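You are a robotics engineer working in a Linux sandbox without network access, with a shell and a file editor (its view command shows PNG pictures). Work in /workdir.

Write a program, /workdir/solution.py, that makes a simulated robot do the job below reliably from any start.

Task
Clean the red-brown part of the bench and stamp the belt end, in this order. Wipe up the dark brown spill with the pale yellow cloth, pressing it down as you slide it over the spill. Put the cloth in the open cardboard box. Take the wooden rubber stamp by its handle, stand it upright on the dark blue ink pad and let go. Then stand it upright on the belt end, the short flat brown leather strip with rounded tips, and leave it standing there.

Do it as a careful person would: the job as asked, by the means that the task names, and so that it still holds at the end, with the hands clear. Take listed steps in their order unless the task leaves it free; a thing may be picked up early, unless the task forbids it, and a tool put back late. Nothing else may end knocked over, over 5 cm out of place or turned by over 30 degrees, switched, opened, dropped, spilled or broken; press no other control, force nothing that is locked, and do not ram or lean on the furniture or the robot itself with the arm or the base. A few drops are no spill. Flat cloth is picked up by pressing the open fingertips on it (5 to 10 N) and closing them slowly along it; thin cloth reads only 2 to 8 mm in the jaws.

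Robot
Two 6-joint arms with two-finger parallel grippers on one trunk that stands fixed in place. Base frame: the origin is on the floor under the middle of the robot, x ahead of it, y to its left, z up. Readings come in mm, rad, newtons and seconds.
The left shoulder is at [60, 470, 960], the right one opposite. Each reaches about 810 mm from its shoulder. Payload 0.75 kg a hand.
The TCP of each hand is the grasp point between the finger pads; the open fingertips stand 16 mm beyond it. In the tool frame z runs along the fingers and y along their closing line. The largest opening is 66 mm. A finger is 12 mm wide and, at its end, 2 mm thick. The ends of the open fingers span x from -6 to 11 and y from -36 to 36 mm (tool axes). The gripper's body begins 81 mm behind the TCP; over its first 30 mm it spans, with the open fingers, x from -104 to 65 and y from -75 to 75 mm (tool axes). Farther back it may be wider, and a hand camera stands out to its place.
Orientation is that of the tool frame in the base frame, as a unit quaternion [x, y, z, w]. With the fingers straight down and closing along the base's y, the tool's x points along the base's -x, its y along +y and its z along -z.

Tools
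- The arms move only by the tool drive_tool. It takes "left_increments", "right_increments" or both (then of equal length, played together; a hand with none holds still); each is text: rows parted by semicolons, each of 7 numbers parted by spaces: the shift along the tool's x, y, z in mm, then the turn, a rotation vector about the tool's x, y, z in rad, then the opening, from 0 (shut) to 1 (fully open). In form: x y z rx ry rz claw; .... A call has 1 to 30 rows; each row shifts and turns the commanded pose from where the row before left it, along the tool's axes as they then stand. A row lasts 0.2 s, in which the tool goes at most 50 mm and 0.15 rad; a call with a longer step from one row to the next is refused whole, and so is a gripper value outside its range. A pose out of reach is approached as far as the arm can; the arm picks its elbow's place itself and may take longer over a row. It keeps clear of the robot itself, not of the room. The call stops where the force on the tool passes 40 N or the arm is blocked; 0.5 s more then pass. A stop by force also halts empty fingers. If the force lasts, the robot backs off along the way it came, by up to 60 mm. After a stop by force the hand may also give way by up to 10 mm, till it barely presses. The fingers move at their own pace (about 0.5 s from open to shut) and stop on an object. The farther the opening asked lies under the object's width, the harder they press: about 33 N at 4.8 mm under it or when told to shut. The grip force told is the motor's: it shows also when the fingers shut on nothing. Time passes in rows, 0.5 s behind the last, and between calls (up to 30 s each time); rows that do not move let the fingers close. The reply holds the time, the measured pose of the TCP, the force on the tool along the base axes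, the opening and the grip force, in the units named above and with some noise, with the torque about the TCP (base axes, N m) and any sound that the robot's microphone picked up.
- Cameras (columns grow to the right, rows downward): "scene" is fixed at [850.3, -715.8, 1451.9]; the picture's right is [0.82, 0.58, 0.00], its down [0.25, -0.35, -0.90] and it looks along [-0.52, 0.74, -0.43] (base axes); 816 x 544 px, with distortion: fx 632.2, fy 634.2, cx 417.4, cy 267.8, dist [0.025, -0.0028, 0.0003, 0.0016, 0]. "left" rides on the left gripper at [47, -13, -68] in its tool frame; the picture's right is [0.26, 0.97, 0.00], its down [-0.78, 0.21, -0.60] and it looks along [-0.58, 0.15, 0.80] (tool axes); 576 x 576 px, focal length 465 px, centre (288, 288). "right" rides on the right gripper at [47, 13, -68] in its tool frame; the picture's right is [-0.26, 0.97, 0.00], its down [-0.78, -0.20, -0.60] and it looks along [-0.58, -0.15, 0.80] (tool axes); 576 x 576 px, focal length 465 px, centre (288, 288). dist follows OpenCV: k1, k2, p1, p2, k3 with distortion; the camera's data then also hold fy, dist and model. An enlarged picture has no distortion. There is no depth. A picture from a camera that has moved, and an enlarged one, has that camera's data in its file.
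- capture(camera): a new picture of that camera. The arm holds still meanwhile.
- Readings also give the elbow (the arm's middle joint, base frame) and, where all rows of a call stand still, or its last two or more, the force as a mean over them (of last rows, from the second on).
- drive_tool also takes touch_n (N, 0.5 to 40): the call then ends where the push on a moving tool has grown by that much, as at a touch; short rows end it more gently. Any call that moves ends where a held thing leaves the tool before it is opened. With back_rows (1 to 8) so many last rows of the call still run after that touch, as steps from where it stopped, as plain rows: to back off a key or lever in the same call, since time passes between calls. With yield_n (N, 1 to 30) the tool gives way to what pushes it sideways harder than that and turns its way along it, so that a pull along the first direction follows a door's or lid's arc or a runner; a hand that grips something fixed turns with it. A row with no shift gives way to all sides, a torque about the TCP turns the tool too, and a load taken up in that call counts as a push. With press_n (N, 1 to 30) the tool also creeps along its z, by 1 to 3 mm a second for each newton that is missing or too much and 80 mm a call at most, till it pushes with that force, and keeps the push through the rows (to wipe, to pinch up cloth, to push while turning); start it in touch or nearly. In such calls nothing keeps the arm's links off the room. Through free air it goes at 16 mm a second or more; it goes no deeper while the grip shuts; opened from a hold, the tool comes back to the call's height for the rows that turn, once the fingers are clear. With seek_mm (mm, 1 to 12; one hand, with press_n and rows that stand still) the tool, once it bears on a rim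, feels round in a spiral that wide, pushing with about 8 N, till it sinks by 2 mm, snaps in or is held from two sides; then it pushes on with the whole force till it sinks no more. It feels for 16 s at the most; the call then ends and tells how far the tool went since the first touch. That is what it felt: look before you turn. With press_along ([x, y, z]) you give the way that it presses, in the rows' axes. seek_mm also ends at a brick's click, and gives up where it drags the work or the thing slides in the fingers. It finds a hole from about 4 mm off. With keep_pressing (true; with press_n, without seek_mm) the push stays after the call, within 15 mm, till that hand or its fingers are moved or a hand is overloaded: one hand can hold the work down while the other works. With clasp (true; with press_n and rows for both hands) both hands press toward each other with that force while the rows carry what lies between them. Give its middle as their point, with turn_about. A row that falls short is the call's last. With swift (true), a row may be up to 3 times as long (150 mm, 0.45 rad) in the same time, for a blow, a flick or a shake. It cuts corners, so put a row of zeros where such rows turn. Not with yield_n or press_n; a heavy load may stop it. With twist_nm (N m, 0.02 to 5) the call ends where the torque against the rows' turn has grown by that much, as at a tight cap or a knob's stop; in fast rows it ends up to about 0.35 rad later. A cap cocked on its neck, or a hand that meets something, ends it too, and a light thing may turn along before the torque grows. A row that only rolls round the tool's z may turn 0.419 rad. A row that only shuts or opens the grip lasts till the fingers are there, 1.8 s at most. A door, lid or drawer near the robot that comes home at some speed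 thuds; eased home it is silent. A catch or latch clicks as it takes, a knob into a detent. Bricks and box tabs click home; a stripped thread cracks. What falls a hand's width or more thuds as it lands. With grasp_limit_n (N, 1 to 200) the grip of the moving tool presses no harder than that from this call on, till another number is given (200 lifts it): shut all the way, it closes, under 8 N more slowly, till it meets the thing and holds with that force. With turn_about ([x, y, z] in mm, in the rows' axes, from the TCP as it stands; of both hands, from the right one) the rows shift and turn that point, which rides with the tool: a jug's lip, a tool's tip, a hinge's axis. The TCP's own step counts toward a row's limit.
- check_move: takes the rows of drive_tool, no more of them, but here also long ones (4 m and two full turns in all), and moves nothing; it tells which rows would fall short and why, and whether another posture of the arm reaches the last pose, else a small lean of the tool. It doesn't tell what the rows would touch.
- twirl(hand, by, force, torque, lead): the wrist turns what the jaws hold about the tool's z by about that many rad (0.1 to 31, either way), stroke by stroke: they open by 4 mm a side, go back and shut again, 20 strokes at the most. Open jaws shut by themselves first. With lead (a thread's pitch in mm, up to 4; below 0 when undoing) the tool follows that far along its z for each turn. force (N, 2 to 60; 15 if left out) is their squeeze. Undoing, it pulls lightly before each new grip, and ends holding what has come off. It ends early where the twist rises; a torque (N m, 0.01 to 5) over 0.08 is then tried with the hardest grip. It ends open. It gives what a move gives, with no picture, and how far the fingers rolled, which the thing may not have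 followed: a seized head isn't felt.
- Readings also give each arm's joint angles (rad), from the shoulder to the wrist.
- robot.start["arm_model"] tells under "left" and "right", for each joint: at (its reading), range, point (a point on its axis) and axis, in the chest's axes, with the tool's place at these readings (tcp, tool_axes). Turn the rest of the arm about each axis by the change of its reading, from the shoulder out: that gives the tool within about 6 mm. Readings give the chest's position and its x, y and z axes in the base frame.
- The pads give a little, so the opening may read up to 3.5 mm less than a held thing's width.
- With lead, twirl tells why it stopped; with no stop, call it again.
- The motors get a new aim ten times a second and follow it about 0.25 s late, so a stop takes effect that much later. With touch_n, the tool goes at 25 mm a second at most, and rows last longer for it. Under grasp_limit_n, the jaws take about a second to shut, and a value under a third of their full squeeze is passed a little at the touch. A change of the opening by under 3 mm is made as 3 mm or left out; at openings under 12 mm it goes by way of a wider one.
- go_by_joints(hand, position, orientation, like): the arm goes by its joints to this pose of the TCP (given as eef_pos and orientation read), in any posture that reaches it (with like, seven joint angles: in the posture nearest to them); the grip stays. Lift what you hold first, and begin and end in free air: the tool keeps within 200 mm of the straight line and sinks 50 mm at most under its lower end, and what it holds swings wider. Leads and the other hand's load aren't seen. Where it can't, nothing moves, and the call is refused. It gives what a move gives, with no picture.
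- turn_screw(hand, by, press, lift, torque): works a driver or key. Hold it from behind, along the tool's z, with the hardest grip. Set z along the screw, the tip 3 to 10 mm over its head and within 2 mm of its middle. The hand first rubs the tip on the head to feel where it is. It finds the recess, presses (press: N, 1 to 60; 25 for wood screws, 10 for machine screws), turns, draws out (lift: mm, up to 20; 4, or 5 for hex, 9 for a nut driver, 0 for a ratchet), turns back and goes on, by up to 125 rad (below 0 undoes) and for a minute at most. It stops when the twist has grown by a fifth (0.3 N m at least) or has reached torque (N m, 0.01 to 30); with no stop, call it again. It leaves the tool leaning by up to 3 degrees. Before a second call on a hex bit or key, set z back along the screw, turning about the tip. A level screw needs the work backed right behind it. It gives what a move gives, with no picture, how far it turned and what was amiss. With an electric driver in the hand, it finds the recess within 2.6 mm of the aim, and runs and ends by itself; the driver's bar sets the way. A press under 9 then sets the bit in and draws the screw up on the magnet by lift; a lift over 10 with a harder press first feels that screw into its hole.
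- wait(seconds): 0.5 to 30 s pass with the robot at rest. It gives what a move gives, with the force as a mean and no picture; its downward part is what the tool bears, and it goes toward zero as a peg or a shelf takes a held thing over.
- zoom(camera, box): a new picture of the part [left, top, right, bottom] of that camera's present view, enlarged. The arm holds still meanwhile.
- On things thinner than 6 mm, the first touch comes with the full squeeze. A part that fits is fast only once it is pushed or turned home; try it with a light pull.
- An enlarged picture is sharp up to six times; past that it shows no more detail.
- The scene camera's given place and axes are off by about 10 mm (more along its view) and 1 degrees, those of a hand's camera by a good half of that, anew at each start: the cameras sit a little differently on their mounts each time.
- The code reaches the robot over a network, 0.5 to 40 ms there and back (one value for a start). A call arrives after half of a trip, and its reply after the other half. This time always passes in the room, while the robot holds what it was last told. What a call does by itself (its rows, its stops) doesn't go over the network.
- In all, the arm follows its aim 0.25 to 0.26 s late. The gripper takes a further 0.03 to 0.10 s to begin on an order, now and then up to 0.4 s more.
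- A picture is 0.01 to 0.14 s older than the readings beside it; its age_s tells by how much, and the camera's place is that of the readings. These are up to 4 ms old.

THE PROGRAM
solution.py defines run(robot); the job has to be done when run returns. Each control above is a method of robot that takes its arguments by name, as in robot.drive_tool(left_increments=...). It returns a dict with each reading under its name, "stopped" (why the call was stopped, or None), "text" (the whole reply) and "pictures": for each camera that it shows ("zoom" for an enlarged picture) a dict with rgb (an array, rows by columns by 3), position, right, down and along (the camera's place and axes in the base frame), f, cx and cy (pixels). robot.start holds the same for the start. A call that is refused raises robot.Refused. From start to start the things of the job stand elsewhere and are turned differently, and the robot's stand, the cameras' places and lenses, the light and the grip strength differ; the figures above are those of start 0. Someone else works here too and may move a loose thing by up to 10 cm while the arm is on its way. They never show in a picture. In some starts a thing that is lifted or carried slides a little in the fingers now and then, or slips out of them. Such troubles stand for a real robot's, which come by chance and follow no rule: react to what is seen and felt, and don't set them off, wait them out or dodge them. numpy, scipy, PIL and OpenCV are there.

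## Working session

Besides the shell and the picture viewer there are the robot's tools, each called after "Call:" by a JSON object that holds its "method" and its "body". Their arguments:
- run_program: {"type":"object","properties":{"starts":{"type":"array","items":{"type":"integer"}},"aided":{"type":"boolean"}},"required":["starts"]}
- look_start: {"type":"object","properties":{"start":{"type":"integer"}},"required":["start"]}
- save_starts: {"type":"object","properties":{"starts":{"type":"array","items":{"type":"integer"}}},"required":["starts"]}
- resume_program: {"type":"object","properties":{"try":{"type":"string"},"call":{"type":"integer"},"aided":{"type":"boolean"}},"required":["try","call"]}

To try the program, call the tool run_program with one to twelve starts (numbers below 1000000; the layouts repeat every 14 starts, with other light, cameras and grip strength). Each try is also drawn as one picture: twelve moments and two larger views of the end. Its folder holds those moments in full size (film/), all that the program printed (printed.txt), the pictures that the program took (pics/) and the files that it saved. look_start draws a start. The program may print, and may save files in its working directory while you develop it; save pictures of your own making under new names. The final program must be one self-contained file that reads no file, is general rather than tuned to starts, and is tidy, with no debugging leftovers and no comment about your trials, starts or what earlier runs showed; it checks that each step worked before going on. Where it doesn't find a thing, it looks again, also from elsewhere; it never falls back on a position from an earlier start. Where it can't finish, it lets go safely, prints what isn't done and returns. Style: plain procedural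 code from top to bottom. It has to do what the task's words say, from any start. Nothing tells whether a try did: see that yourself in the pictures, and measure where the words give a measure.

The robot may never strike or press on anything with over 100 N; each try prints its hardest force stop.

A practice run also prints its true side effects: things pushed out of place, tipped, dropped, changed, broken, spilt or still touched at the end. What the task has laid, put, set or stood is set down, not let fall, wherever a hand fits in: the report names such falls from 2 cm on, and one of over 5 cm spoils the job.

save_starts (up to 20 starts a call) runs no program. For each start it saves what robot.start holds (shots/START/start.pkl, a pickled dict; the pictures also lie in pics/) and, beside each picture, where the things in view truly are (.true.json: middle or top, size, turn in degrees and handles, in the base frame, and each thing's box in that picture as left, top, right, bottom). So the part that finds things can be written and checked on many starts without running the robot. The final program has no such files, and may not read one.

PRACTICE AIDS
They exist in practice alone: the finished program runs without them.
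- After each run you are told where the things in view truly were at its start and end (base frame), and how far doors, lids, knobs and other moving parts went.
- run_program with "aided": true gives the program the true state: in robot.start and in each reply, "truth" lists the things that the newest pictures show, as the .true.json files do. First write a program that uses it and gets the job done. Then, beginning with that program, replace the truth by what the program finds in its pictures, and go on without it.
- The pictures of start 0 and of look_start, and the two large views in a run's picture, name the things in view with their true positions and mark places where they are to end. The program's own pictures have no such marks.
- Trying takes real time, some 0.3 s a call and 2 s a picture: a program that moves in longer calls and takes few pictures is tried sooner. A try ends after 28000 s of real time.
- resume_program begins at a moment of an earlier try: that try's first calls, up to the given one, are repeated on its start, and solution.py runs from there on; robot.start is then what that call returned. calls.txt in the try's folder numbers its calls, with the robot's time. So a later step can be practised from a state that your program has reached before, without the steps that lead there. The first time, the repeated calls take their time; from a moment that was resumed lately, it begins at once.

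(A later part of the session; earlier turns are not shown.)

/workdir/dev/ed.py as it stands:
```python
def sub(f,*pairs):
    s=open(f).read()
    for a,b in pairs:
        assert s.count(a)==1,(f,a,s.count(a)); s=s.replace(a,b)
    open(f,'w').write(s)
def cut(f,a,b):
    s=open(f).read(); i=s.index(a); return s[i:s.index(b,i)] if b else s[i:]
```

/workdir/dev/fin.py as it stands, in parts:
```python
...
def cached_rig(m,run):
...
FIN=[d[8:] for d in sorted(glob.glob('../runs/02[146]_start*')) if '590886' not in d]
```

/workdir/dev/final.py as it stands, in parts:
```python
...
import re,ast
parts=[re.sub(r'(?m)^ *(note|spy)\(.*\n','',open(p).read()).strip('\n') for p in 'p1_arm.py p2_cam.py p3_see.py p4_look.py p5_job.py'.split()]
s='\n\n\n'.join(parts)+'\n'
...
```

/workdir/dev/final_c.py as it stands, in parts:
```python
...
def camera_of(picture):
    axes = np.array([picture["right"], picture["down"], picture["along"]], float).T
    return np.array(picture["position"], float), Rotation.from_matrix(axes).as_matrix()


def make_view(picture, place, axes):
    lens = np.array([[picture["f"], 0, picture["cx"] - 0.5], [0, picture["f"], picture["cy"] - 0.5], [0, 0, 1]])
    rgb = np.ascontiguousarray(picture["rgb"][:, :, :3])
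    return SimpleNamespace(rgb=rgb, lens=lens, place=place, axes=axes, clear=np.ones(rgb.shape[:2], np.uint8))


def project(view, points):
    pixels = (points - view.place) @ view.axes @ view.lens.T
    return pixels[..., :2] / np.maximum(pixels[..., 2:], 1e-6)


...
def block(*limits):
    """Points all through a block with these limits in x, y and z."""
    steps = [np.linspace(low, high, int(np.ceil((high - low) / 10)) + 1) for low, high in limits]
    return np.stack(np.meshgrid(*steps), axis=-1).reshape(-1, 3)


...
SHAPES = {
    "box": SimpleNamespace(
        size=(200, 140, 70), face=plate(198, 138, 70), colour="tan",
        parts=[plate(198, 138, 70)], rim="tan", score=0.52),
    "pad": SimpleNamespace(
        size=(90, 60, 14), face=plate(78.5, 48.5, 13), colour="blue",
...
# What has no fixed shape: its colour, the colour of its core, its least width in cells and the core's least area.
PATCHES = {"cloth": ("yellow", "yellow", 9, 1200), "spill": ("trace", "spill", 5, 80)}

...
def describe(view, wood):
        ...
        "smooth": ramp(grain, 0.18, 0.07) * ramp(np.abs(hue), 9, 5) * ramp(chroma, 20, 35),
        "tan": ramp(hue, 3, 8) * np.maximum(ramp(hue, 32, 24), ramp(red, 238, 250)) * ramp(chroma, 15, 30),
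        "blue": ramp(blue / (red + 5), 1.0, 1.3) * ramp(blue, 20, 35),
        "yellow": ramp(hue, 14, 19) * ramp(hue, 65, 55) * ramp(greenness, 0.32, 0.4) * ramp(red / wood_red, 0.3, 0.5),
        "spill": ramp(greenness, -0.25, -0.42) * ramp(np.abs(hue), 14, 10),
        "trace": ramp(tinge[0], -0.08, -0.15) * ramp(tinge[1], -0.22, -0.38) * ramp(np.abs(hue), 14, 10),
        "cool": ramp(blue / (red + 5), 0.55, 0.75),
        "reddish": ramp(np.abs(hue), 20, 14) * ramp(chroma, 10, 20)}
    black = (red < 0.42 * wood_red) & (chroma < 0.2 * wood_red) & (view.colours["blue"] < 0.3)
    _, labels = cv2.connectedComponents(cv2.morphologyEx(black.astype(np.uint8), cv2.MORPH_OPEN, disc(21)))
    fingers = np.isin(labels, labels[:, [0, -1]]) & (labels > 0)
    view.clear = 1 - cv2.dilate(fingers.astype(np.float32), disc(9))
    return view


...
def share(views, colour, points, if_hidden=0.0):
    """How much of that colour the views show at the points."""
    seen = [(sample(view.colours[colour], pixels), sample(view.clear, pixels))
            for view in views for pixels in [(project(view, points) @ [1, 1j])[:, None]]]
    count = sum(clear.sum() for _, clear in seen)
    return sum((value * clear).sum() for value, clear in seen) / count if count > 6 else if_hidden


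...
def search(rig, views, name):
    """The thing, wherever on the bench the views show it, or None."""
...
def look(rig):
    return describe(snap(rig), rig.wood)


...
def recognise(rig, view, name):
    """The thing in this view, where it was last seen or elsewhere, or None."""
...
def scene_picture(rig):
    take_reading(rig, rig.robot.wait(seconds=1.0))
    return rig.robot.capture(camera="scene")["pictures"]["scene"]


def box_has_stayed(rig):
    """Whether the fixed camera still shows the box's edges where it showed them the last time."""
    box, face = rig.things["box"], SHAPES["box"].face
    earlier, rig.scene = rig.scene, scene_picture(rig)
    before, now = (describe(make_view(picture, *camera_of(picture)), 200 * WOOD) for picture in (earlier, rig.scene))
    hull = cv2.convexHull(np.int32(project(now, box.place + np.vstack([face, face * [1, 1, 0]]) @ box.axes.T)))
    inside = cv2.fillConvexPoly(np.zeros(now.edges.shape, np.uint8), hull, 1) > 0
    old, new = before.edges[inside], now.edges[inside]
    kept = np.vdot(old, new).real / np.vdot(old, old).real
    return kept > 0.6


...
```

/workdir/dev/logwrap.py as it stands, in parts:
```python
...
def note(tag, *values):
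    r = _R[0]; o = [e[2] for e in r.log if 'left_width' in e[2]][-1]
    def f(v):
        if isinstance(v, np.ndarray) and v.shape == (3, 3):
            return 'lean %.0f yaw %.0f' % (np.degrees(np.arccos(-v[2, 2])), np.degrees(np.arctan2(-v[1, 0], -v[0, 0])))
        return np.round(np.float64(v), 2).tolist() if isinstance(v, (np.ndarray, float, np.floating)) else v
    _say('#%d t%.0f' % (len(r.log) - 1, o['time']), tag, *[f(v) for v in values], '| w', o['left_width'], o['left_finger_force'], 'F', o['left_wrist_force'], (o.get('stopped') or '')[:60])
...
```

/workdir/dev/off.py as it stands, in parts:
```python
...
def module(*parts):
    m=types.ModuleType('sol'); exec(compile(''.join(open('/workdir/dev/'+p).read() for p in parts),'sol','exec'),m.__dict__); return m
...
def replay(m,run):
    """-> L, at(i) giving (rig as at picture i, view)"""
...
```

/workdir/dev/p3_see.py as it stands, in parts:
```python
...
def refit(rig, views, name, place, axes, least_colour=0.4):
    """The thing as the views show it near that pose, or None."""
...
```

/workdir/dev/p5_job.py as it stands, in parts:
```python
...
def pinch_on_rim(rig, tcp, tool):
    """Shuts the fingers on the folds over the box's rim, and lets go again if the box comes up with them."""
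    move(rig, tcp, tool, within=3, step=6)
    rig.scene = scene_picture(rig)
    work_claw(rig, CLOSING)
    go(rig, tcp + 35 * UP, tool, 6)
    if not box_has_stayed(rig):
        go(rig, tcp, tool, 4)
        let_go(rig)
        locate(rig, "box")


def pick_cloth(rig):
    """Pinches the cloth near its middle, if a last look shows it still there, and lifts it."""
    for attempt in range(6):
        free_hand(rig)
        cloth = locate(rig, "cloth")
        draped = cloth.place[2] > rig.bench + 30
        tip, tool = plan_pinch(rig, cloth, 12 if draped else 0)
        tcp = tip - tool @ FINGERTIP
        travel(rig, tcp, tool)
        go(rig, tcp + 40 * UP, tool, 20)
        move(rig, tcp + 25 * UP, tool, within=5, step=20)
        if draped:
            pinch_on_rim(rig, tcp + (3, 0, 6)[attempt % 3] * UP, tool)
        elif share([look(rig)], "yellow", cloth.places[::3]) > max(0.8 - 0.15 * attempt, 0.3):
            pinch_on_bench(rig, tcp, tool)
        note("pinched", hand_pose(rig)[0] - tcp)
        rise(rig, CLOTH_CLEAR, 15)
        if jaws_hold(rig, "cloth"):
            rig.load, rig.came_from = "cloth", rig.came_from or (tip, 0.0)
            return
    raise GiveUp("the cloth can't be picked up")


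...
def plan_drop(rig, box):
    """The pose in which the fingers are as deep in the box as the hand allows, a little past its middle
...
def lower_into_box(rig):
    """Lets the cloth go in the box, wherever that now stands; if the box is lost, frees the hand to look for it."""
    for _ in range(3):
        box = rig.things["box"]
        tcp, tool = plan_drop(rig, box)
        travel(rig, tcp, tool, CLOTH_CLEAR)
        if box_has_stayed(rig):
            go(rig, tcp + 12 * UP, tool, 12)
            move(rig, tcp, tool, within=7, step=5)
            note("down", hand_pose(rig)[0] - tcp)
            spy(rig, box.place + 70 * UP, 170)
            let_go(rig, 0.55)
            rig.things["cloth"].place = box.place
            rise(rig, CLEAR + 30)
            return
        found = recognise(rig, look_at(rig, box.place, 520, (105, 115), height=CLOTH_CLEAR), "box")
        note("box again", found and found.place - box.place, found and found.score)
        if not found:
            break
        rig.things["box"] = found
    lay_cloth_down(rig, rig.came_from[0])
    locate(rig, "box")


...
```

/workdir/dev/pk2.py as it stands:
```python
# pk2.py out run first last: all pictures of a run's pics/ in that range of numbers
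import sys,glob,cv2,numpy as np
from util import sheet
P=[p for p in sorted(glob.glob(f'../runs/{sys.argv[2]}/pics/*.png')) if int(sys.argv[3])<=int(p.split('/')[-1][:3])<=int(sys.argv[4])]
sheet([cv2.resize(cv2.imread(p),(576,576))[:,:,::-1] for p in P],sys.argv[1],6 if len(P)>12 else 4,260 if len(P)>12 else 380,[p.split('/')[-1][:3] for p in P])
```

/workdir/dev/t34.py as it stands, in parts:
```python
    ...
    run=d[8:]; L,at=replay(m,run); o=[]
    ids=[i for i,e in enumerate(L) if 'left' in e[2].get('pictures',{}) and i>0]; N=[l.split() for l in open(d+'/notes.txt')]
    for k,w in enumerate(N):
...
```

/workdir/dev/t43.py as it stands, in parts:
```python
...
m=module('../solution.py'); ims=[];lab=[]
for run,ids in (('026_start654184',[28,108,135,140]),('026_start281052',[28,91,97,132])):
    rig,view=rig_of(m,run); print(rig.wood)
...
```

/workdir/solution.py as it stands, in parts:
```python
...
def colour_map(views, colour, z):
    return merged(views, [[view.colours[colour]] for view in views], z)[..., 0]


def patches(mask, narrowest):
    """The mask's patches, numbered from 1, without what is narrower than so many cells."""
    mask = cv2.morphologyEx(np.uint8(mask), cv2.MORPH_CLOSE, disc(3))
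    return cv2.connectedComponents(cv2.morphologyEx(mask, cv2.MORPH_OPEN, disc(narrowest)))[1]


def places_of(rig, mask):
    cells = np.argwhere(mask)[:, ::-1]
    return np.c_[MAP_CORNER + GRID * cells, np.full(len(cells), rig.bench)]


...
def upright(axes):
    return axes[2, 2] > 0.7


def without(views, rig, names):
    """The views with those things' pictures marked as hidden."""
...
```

View /workdir/dev/a.jpg

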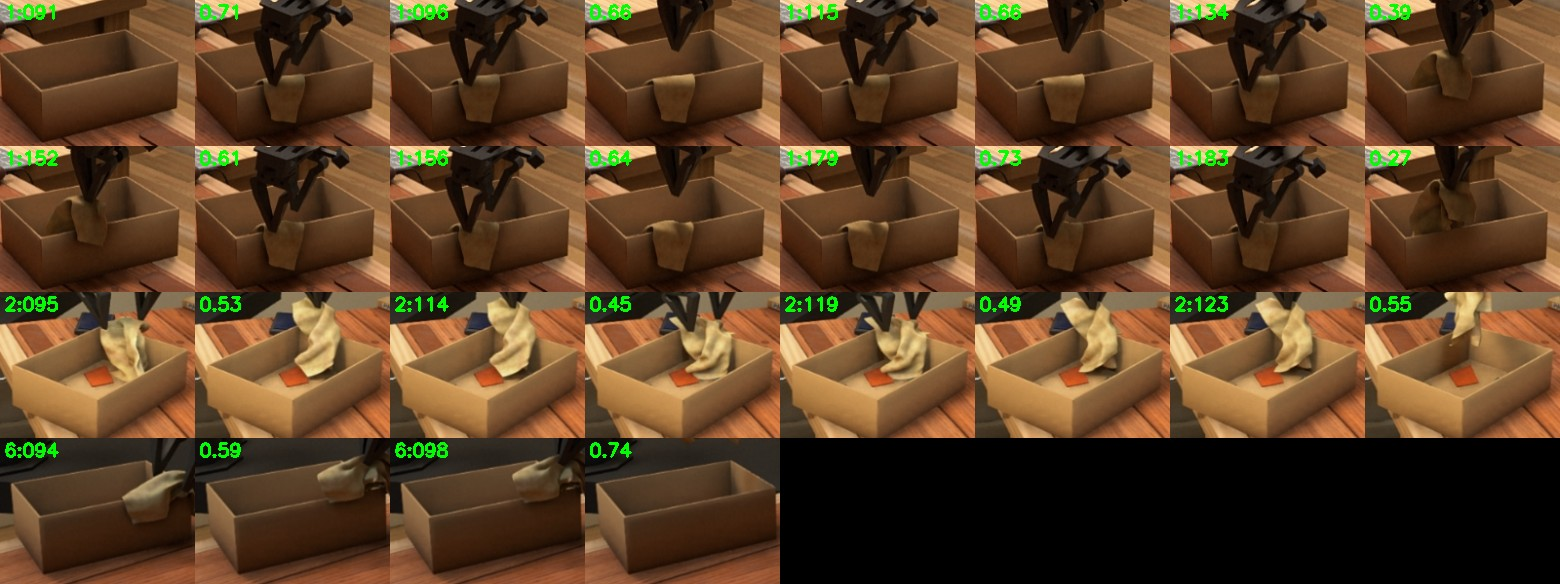

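```bash
cd /workdir/dev && mkdir -p old4 && cp p?_*.py old4/ && cat > e8.py <<'EOF'
from ed import *
sub('p4_look.py',(cut('p4_look.py','def box_has_stayed',None),
'''def strong_edges(picture):
    """The slope of the brightness, as a complex number: about 1 in size at an edge, and about 0 in mere grain."""
    grey = np.log(cv2.GaussianBlur(np.float32(picture["rgb"][:, :, :3]).sum(axis=2), (0, 0), 1.3) + 60)
    slope = (cv2.Sobel(grey, -1, 1, 0) + 1j * cv2.Sobel(grey, -1, 0, 1)) / 8
    return slope * np.abs(slope) / (np.abs(slope) ** 2 + 0.03 ** 2)


def box_edges_kept(rig):
    """What share of the box's edges the fixed camera still shows where it showed them the last time."""
    box, face = rig.things["box"], SHAPES["box"].face
    earlier, rig.scene = rig.scene, scene_picture(rig)
    view = make_view(earlier, *camera_of(earlier))
    hull = cv2.convexHull(np.int32(project(view, box.place + np.vstack([face, face * [1, 1, 0]]) @ box.axes.T)))
    inside = cv2.fillConvexPoly(np.zeros_like(view.clear), hull, 1) > 0
    old, new = strong_edges(earlier)[inside], strong_edges(rig.scene)[inside]
    note("box kept", np.vdot(old, new).real / (np.vdot(old, old).real + 1))
    return np.vdot(old, new).real / (np.vdot(old, old).real + 1)
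'''))
sub('p5_job.py',
('''    if not box_has_stayed(rig):
''','''    if box_edges_kept(rig) < 0.44:
'''),
('''    for _ in range(3):
        box = rig.things["box"]
        tcp, tool = plan_drop(rig, box)
''','''    confirmed = False
    for _ in range(3):
        box = rig.things["box"]
        tcp, tool = plan_drop(rig, box)
'''),
('''        if box_has_stayed(rig):
''','''        if box_edges_kept(rig) > 0.7 or confirmed:
'''),
('''        rig.things["box"] = found
    lay_cloth_down''','''        rig.things["box"], confirmed = found, np.linalg.norm(found.place - box.place) < 6
    lay_cloth_down'''),
('''share([look(rig)], "yellow", cloth.places[::3])''','''share([look(rig)], "pale", cloth.places[::3])'''))
sub('p3_see.py',
('''"cloth": ("yellow", "yellow", 9, 1200)''','''"cloth": ("pale", "yellow", 9, 300)'''),
('''    black = (red < 0.42''','''    view.colours["pale"] = np.maximum(view.colours["yellow"], view.colours["tan"])   # the cloth, stained or not
    black = (red < 0.42'''))
EOF
python e8.py; python final.py
cat > t44.py <<'EOF'
# cloth search on every picture of the tidy runs: old against new
from fin import *
cv2.setNumThreads(1)
A,B=module('final_c.py'),module('../solution.py'); k=int(sys.argv[1])
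d=lambda f:f and '%s %d'%(f.place[:2].round(),len(f.places)*4)
for run in FIN[k::2]:
    rig,view,P=cached_rig(B,run); V=[view(p) for p in P[:8]]
    a,b=A.search(rig,V,'cloth'),B.search(rig,V,'cloth'); near=view(P[8]); a2,b2=A.search(rig,[near],'cloth'),B.search(rig,[near],'cloth')
    o='%s survey %.1f %.2f near %.1f %.2f under %.2f'%(run[9:].ljust(7),np.linalg.norm(a.place-b.place),len(b.places)/len(a.places),np.linalg.norm(a2.place-b2.place),len(b2.places)/len(a2.places),B.share([view(P[9])],'pale',b2.places[::3]))
    if run[9:] not in ('654184','281052'):
        v=view(P[-15]); box=rig.things['box']=B.recognise(rig,v,'box') or rig.things['box']
        o+=' inside %.2f outside %s'%(B.share([v],'yellow',box.place+B.block((-85,85),(-55,55),(66,66))@box.axes.T),d(B.search(rig,[v],'cloth')))
        o+=' later '+str([(i,d(f)) for i in (-14,-13,-6) for f in [B.search(rig,[view(P[i])],'cloth')] if f])
    print(o,flush=True)
EOF
for k in 0 1; do OMP_NUM_THREADS=1 python t44.py $k > o$k.txt & done; wait; cat o0.txt o1.txt
```

```text
1370 lines; long: []
unused top: ['run']
276726  survey 0.7 1.07 near 0.7 1.04 under 1.00 inside 0.12 outside None later [(-6, '[406. 230.] 4580')]
372712  survey 0.6 1.06 near 0.9 1.03 under 1.00 inside 0.12 outside None later [(-6, '[499. 102.] 4384')]
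51010   survey 0.5 1.06 near 0.8 1.03 under 1.00 inside 0.16 outside None later [(-6, '[389. 204.] 3108')]
59869   survey 0.8 1.07 near 0.8 1.03 under 1.00 inside 0.07 outside None later [(-6, '[554.  71.] 1976')]
710965  survey 1.0 1.07 near 1.1 1.04 under 1.00 inside 0.04 outside None later [(-6, '[504. 110.] 4688')]
813751  survey 0.8 1.07 near 0.7 1.04 under 1.00 inside 0.08 outside None later []
177459  survey 0.7 1.06 near 0.8 1.04 under 1.00 inside 0.17 outside None later []
256891  survey 0.8 1.07 near 0.8 1.03 under 1.00 inside 0.13 outside None later [(-6, '[512.  82.] 4092')]
547604  survey 0.8 1.06 near 0.9 1.04 under 1.00 inside 0.13 outside None later [(-6, '[403. 206.] 4716')]
565545  survey 0.9 1.07 near 0.7 1.04 under 1.00 inside 0.14 outside None later [(-6, '[432. 208.] 5136')]
733603  survey 0.9 1.05 near 0.8 1.03 under 1.00 inside 0.10 outside None later [(-6, '[491. 115.] 3612')]
907683  survey 0.6 1.06 near 0.7 1.03 under 1.00 inside 0.09 outside None later []
281052  survey 0.7 1.06 near 0.6 1.03 under 1.00
443530  survey 1.2 1.09 near 1.0 1.05 under 1.00 inside 0.05 outside None later []
542080  survey 0.6 1.08 near 1.0 1.04 under 1.00 inside 0.17 outside None later []
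654184  survey 1.0 1.07 near 0.9 1.05 under 1.00
740051  survey 0.8 1.06 near 1.0 1.03 under 1.00 inside 0.09 outside None later []
840825  survey 0.9 1.08 near 0.9 1.04 under 1.00 inside 0.06 outside None later [(-6, '[484.  97.] 1892')]
356573  survey 0.3 1.05 near 0.8 1.03 under 1.00 inside 0.12 outside None later []
441179  survey 0.7 1.06 near 0.9 1.03 under 1.00 inside 0.08 outside None later []
559547  survey 0.7 1.06 near 0.8 1.04 under 1.00 inside 0.09 outside None later []
622912  survey 1.3 1.09 near 0.9 1.05 under 0.99 inside 0.08 outside None later []
813378  survey 0.9 1.06 near 0.9 1.04 under 1.00 inside 0.14 outside None later []
988330  survey 0.7 1.07 near 0.8 1.04 under 1.00 inside 0.13 outside None later [(-6, '[451. 109.] 1124')]
207830  survey 0.9 1.09 near 1.2 1.05 under 1.00 inside 0.19 outside None later [(-6, '[457. 112.] 1396')]
429958  survey 0.8 1.06 near 0.8 1.04 under 1.00 inside 0.11 outside None later [(-6, '[498. 103.] 4348')]
550878  survey 0.6 1.07 near 0.7 1.04 under 1.00 inside 0.13 outside None later []
573     survey 0.8 1.07 near 1.0 1.04 under 1.00 inside 0.13 outside None later [(-6, '[504. 104.] 5112')]
799342  survey 0.7 1.07 near 0.9 1.04 under 0.99 inside 0.07 outside None later [(-6, '[485. 103.] 696')]
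278815  survey 0.7 1.06 near 0.7 1.04 under 1.00 inside 0.16 outside None later [(-6, '[503.  87.] 5352')]
31675   survey 0.9 1.08 near 1.2 1.04 under 1.00 inside 0.17 outside None later []
509083  survey 0.8 1.07 near 0.8 1.04 under 1.00 inside 0.13 outside None later []
631851  survey 0.9 1.07 near 0.9 1.03 under 0.99 inside 0.09 outside None later [(-6, '[506. 111.] 4788')]
691366  survey 1.1 1.08 near 0.9 1.05 under 1.00 inside 0.07 outside None later [(-6, '[471. 103.] 1732')]
782878  survey 0.8 1.07 near 1.0 1.05 under 1.00 inside 0.04 outside None later [(-6, '[484. 102.] 784')]
```

```bash
cd /workdir/dev && cat > t45.py <<'EOF'
# features of pale patches: stamps (not masked) against crumpled cloths
from fin import *
cv2.setNumThreads(1)
B=module('../solution.py'); k=int(sys.argv[1])
def feats(rig,v,at):
    vs=B.without([v],rig,['box']); lab=B.patches((B.colour_map(vs,'pale',rig.bench)>.5)&(rig.inland>4),9); Y=B.colour_map(vs,'yellow',rig.bench)
    best=None
    for l in range(1,lab.max()+1):
        pl=B.places_of(rig,lab==l); d=np.linalg.norm(pl.mean(0)[:2]-at[:2])
        if d<90 and (best is None or len(pl)>best[0]/4): best=(len(pl)*4,Y[lab==l].sum()*4)
    s=B.search(rig,[v],'stamp')
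    return best and '%5d core %4d %.2f'%(*best,best[1]/best[0])+(' stamp %.2f seen %.2f d %d %s'%(s.score,s.seen,np.linalg.norm(s.place[:2]-at[:2]),B.upright(s.axes)) if s else '')
if k==0:
    for run in FIN[::2]:
        rig,view,P=cached_rig(B,run)
        for i,at in ((-6,rig.things['pad'].place),(-14,rig.things['stamp'].place),(6,rig.things['stamp'].place)): print('stamp',run[9:].ljust(7),i,feats(rig,view(P[i]),at),flush=True)
else:
    for run,ids in (('026_start654184',[105,108,112,128,131,135,145,171]),('026_start281052',[88,91,102])):
        rig,view,P=cached_rig(B,run)
        for i in ids: print('cloth',run[9:],i,feats(rig,view(f'../runs/{run}/pics/{i:03d}_left.png'),rig.things['cloth'].place),flush=True)
    for d in sorted(glob.glob('../runs/01[789]_*')+glob.glob('../runs/020_*')):
        N=[l.split() for l in open(d+'/notes.txt')]; ids=[int(w[0][1:]) for w in N if w[2:4]==['locate','cloth']][2:]
        if not ids: continue
        L,at=replay(B,d[8:])
        for i in ids[:4]:
            rig,v=at(i); f=B.search(rig,[v],'cloth')
            if f and f.place[2]<rig.bench+30: print('cloth',d[8:],i,feats(rig,v,f.place),flush=True)
EOF
for k in 0 1; do OMP_NUM_THREADS=1 python t45.py $k > o$k.txt 2>&1 & done; wait; cat o0.txt o1.txt
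```

```text
stamp 276726  -6  4580 core 1567 0.34 stamp 0.90 seen 0.85 d 4 True
stamp 276726  -14  3788 core    2 0.00 stamp 0.85 seen 1.00 d 0 True
stamp 276726  6  3072 core    0 0.00 stamp 0.88 seen 1.00 d 0 True
stamp 372712  -6  4344 core 1718 0.40 stamp 0.84 seen 0.94 d 5 True
stamp 372712  -14  4148 core   22 0.01 stamp 0.89 seen 1.00 d 0 True
stamp 372712  6  3408 core   25 0.01 stamp 0.90 seen 1.00 d 0 True
stamp 51010   -6  3108 core 1097 0.35 stamp 0.91 seen 0.69 d 2 True
stamp 51010   -14  3948 core  277 0.07 stamp 0.91 seen 1.00 d 0 True
stamp 51010   6  2708 core   89 0.03 stamp 0.94 seen 1.00 d 0 True
stamp 59869   -6  2716 core  815 0.30 stamp 0.83 seen 0.89 d 2 True
stamp 59869   -14  3836 core   43 0.01 stamp 0.94 seen 1.00 d 0 True
stamp 59869   6  3420 core    0 0.00 stamp 0.94 seen 1.00 d 0 True
stamp 710965  -6  4688 core  904 0.19 stamp 0.82 seen 0.91 d 3 True
stamp 710965  -14  3388 core   42 0.01 stamp 0.85 seen 1.00 d 0 True
stamp 710965  6 None
stamp 813751  -6  2272 core  136 0.06
stamp 813751  -14  3720 core    0 0.00 stamp 0.91 seen 1.00 d 0 True
stamp 813751  6  3208 core    0 0.00 stamp 0.91 seen 1.00 d 0 True
stamp 177459  -6 None
stamp 177459  -14  3520 core  450 0.13 stamp 0.91 seen 1.00 d 0 True
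stamp 177459  6  2344 core  324 0.14 stamp 0.94 seen 1.00 d 0 True
stamp 256891  -6  4092 core 1424 0.35
stamp 256891  -14  3868 core   38 0.01 stamp 0.92 seen 1.00 d 0 True
stamp 256891  6  3052 core    2 0.00 stamp 0.94 seen 0.82 d 0 True
stamp 547604  -6  4716 core 1816 0.39 stamp 0.89 seen 1.00 d 0 True
stamp 547604  -14  3844 core  125 0.03 stamp 0.90 seen 1.00 d 0 True
stamp 547604  6  2720 core   70 0.03 stamp 0.92 seen 1.00 d 0 True
stamp 565545  -6  5136 core 1872 0.36 stamp 0.89 seen 1.00 d 2 True
stamp 565545  -14  3640 core    0 0.00 stamp 0.90 seen 1.00 d 0 True
stamp 565545  6  3324 core   19 0.01 stamp 0.89 seen 1.00 d 0 True
stamp 733603  -6  3612 core 1392 0.39 stamp 0.84 seen 0.86 d 3 True
stamp 733603  -14  3356 core  421 0.13 stamp 0.85 seen 1.00 d 0 True
stamp 733603  6 None
stamp 907683  -6   968 core  603 0.62
stamp 907683  -14  4024 core  748 0.19 stamp 0.92 seen 1.00 d 0 True
stamp 907683  6  3428 core  885 0.26 stamp 0.87 seen 1.00 d 0 True
stamp 281052  -6  4596 core 1252 0.27 stamp 0.90 seen 0.89 d 1 True
stamp 281052  -14  3544 core    2 0.00 stamp 0.85 seen 1.00 d 0 True
stamp 281052  6  2720 core    0 0.00 stamp 0.88 seen 1.00 d 0 True
stamp 443530  -6   380 core   69 0.18 stamp 0.54 seen 0.57 d 537 True
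stamp 443530  -14  4328 core    0 0.00 stamp 0.89 seen 1.00 d 0 True
stamp 443530  6 None
stamp 542080  -6 None
stamp 542080  -14  3332 core  215 0.06 stamp 0.90 seen 1.00 d 0 True
stamp 542080  6  2752 core  337 0.12 stamp 0.86 seen 1.00 d 0 True
stamp 654184  -6 None
stamp 654184  -14  3000 core   22 0.01 stamp 0.90 seen 1.00 d 0 True
stamp 654184  6  2964 core    0 0.00 stamp 0.92 seen 1.00 d 0 True
stamp 740051  -6 None
stamp 740051  -14  3728 core  315 0.08 stamp 0.88 seen 1.00 d 0 True
stamp 740051  6  2888 core  640 0.22 stamp 0.91 seen 1.00 d 0 True
stamp 840825  -6  1892 core  846 0.45
stamp 840825  -14  3816 core 1153 0.30 stamp 0.84 seen 1.00 d 0 True
stamp 840825  6  2404 core  765 0.32 stamp 0.79 seen 0.83 d 0 True
cloth 654184 105  6556 core 2750 0.42
cloth 654184 108  6904 core 2889 0.42
cloth 654184 112  6932 core 2603 0.38 stamp 0.86 seen 1.00 d 213 True
cloth 654184 128  6500 core 3013 0.46 stamp 0.91 seen 1.00 d 213 True
cloth 654184 131  7592 core 3390 0.45 stamp 0.93 seen 1.00 d 213 True
cloth 654184 135  6728 core 2908 0.43
cloth 654184 145  6924 core 2920 0.42
cloth 654184 171  6680 core 2906 0.44
cloth 281052 88  6604 core 3223 0.49
cloth 281052 91  6788 core 3508 0.52
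cloth 281052 102  6852 core 3650 0.53
cloth 017_start1 43 10956 core 8659 0.79
cloth 017_start2 51  5436 core 4628 0.85 stamp 0.88 seen 0.77 d 141 True
cloth 017_start2 54  7068 core 6045 0.86
cloth 017_start4 51  6388 core 3730 0.58 stamp 0.90 seen 0.73 d 106 True
cloth 017_start7 56 12256 core 6848 0.56
cloth 017_start7 59 10152 core 5879 0.58
cloth 018_start2 109  8080 core 4482 0.55
cloth 019_start5 68  6136 core 4908 0.80
cloth 019_start5 77  5952 core 5024 0.84
cloth 019_start5 86  5948 core 4585 0.77
cloth 019_start5 95  5900 core 4523 0.77
cloth 020_start0 36 20688 core 20012 0.97
cloth 020_start0 39 20808 core 20068 0.96
cloth 020_start11 36 20540 core 19870 0.97
cloth 020_start12 36 21076 core 20228 0.96
cloth 020_start12 39 20996 core 20184 0.96
cloth 020_start8 36 20636 core 19788 0.96
cloth 020_start8 39 20732 core 19846 0.96
```

```bash
cd /workdir/dev && python - <<'EOF'
from ed import *
sub('p3_see.py',('"yellow", 9, 300)','"yellow", 9, 1700)'))
EOF
python final.py; cat > t46.py <<'EOF'
from fin import *
cv2.setNumThreads(1)
B=module('../solution.py'); k=int(sys.argv[1])
for run in FIN[k::2]:
    rig,view,P=cached_rig(B,run); box=rig.things['box']; o=[]
    for p in [P[3],P[4],P[-15]]+([f'../runs/{run}/pics/{i:03d}_left.png' for i in {'654184':[101],'281052':[84]}.get(run[9:],[])]):
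        v=view(p); b=B.refit(rig,[v],'box',box.place,box.axes) or box
        pts=b.place+B.block((-85,85),(-55,55),(66,66))@b.axes.T
        o.append(B.share([v],'yellow',pts))
    print(run[9:].ljust(7),np.round(o,3).tolist(),flush=True)
EOF
for k in 0 1; do OMP_NUM_THREADS=1 python t46.py $k > o$k.txt 2>&1 & done; wait; cat o0.txt o1.txt | sed 's/\(\.[0-9]\{3\}\)[0-9]*/\1/g'
```

```text
1370 lines; long: []
unused top: ['run']
276726  [0.014, 0.008, 0.123]
372712  [0.013, 0.014, 0.118]
51010   [0.037, 0.032, 0.157]
59869   [0.008, 0.004, 0.074]
710965  [0.0, 0.006, 0.043]
813751  [0.004, 0.001, 0.075]
177459  [0.013, 0.025, 0.172]
256891  [0.023, 0.019, 0.134]
547604  [0.018, 0.027, 0.127]
565545  [0.009, 0.014, 0.135]
733603  [0.028, 0.048, 0.101]
907683  [0.057, 0.090, 0.086]
281052  [0.012, 0.013, 0.103, 0.009]
443530  [0.004, 0.0, 0.048]
542080  [0.014, 0.018, 0.166]
654184  [0.014, 0.007, 0.003, 0.004]
740051  [0.013, 0.013, 0.089]
840825  [0.030, 0.027, 0.064]
356573  [0.052, 0.119, 0.123]
441179  [0.013, 0.014, 0.075]
559547  [0.035, 0.010, 0.086]
622912  [0.003, 0.014, 0.075]
813378  [0.019, 0.023, 0.136]
988330  [0.068, 0.046, 0.127]
207830  [0.009, 0.009, 0.193]
429958  [0.012, 0.050, 0.111]
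550878  [0.021, 0.008, 0.133]
573     [0.027, 0.028, 0.125]
799342  [0.003, 0.008, 0.068]
278815  [0.037, 0.039, 0.158]
31675   [0.008, 0.008, 0.170]
509083  [0.012, 0.003, 0.131]
631851  [0.003, 0.007, 0.094]
691366  [0.004, 0.003, 0.075]
782878  [0.0, 0.0, 0.043]
```

```bash
cd /workdir; ls; ls dev | head -80; wc -l solution.py
```

```text
__pycache__
dev
pics
runs
shots
solution.py
start0
a.jpg
a.png
b.jpg
b.sh
ba.py
ba_003_start0.pkl
ba_003_start1.pkl
base.py
bi.sh
build.sh
c.jpg
cache
cal.pkl
chk.py
chk2.py
e1.py
e2.py
e3.py
e4.py
e5.py
e6.py
e7.py
e8.py
ed.py
exp1.py
exp2.py
exp3.py
exp4.py
exp5.py
fin.py
final.py
final_a.py
final_b.py
final_c.py
inject.py
kin.py
lay.py
logwrap.py
mkcal.py
o0.txt
o1.txt
o2.txt
off.py
old1
old2
old3
old4
ov0.jpg
ov12.jpg
ov16.jpg
ov4.jpg
ov8.jpg
p1_arm.py
p1_arm.v1
p2_cam.py
p2_cam.v1
p3_see.py
p3_see.v1
p4_look.py
p5_job.py
par.py
par_003_start0.pkl
par_003_start1.pkl
pics.py
pk.py
pk2.py
pv.py
t1.py
t10.py
t11.py
t12.py
t13.py
t14.py
t15.py
t16.py
t17.py
t18.py
t19.py
t2.py
1370 solution.py
```

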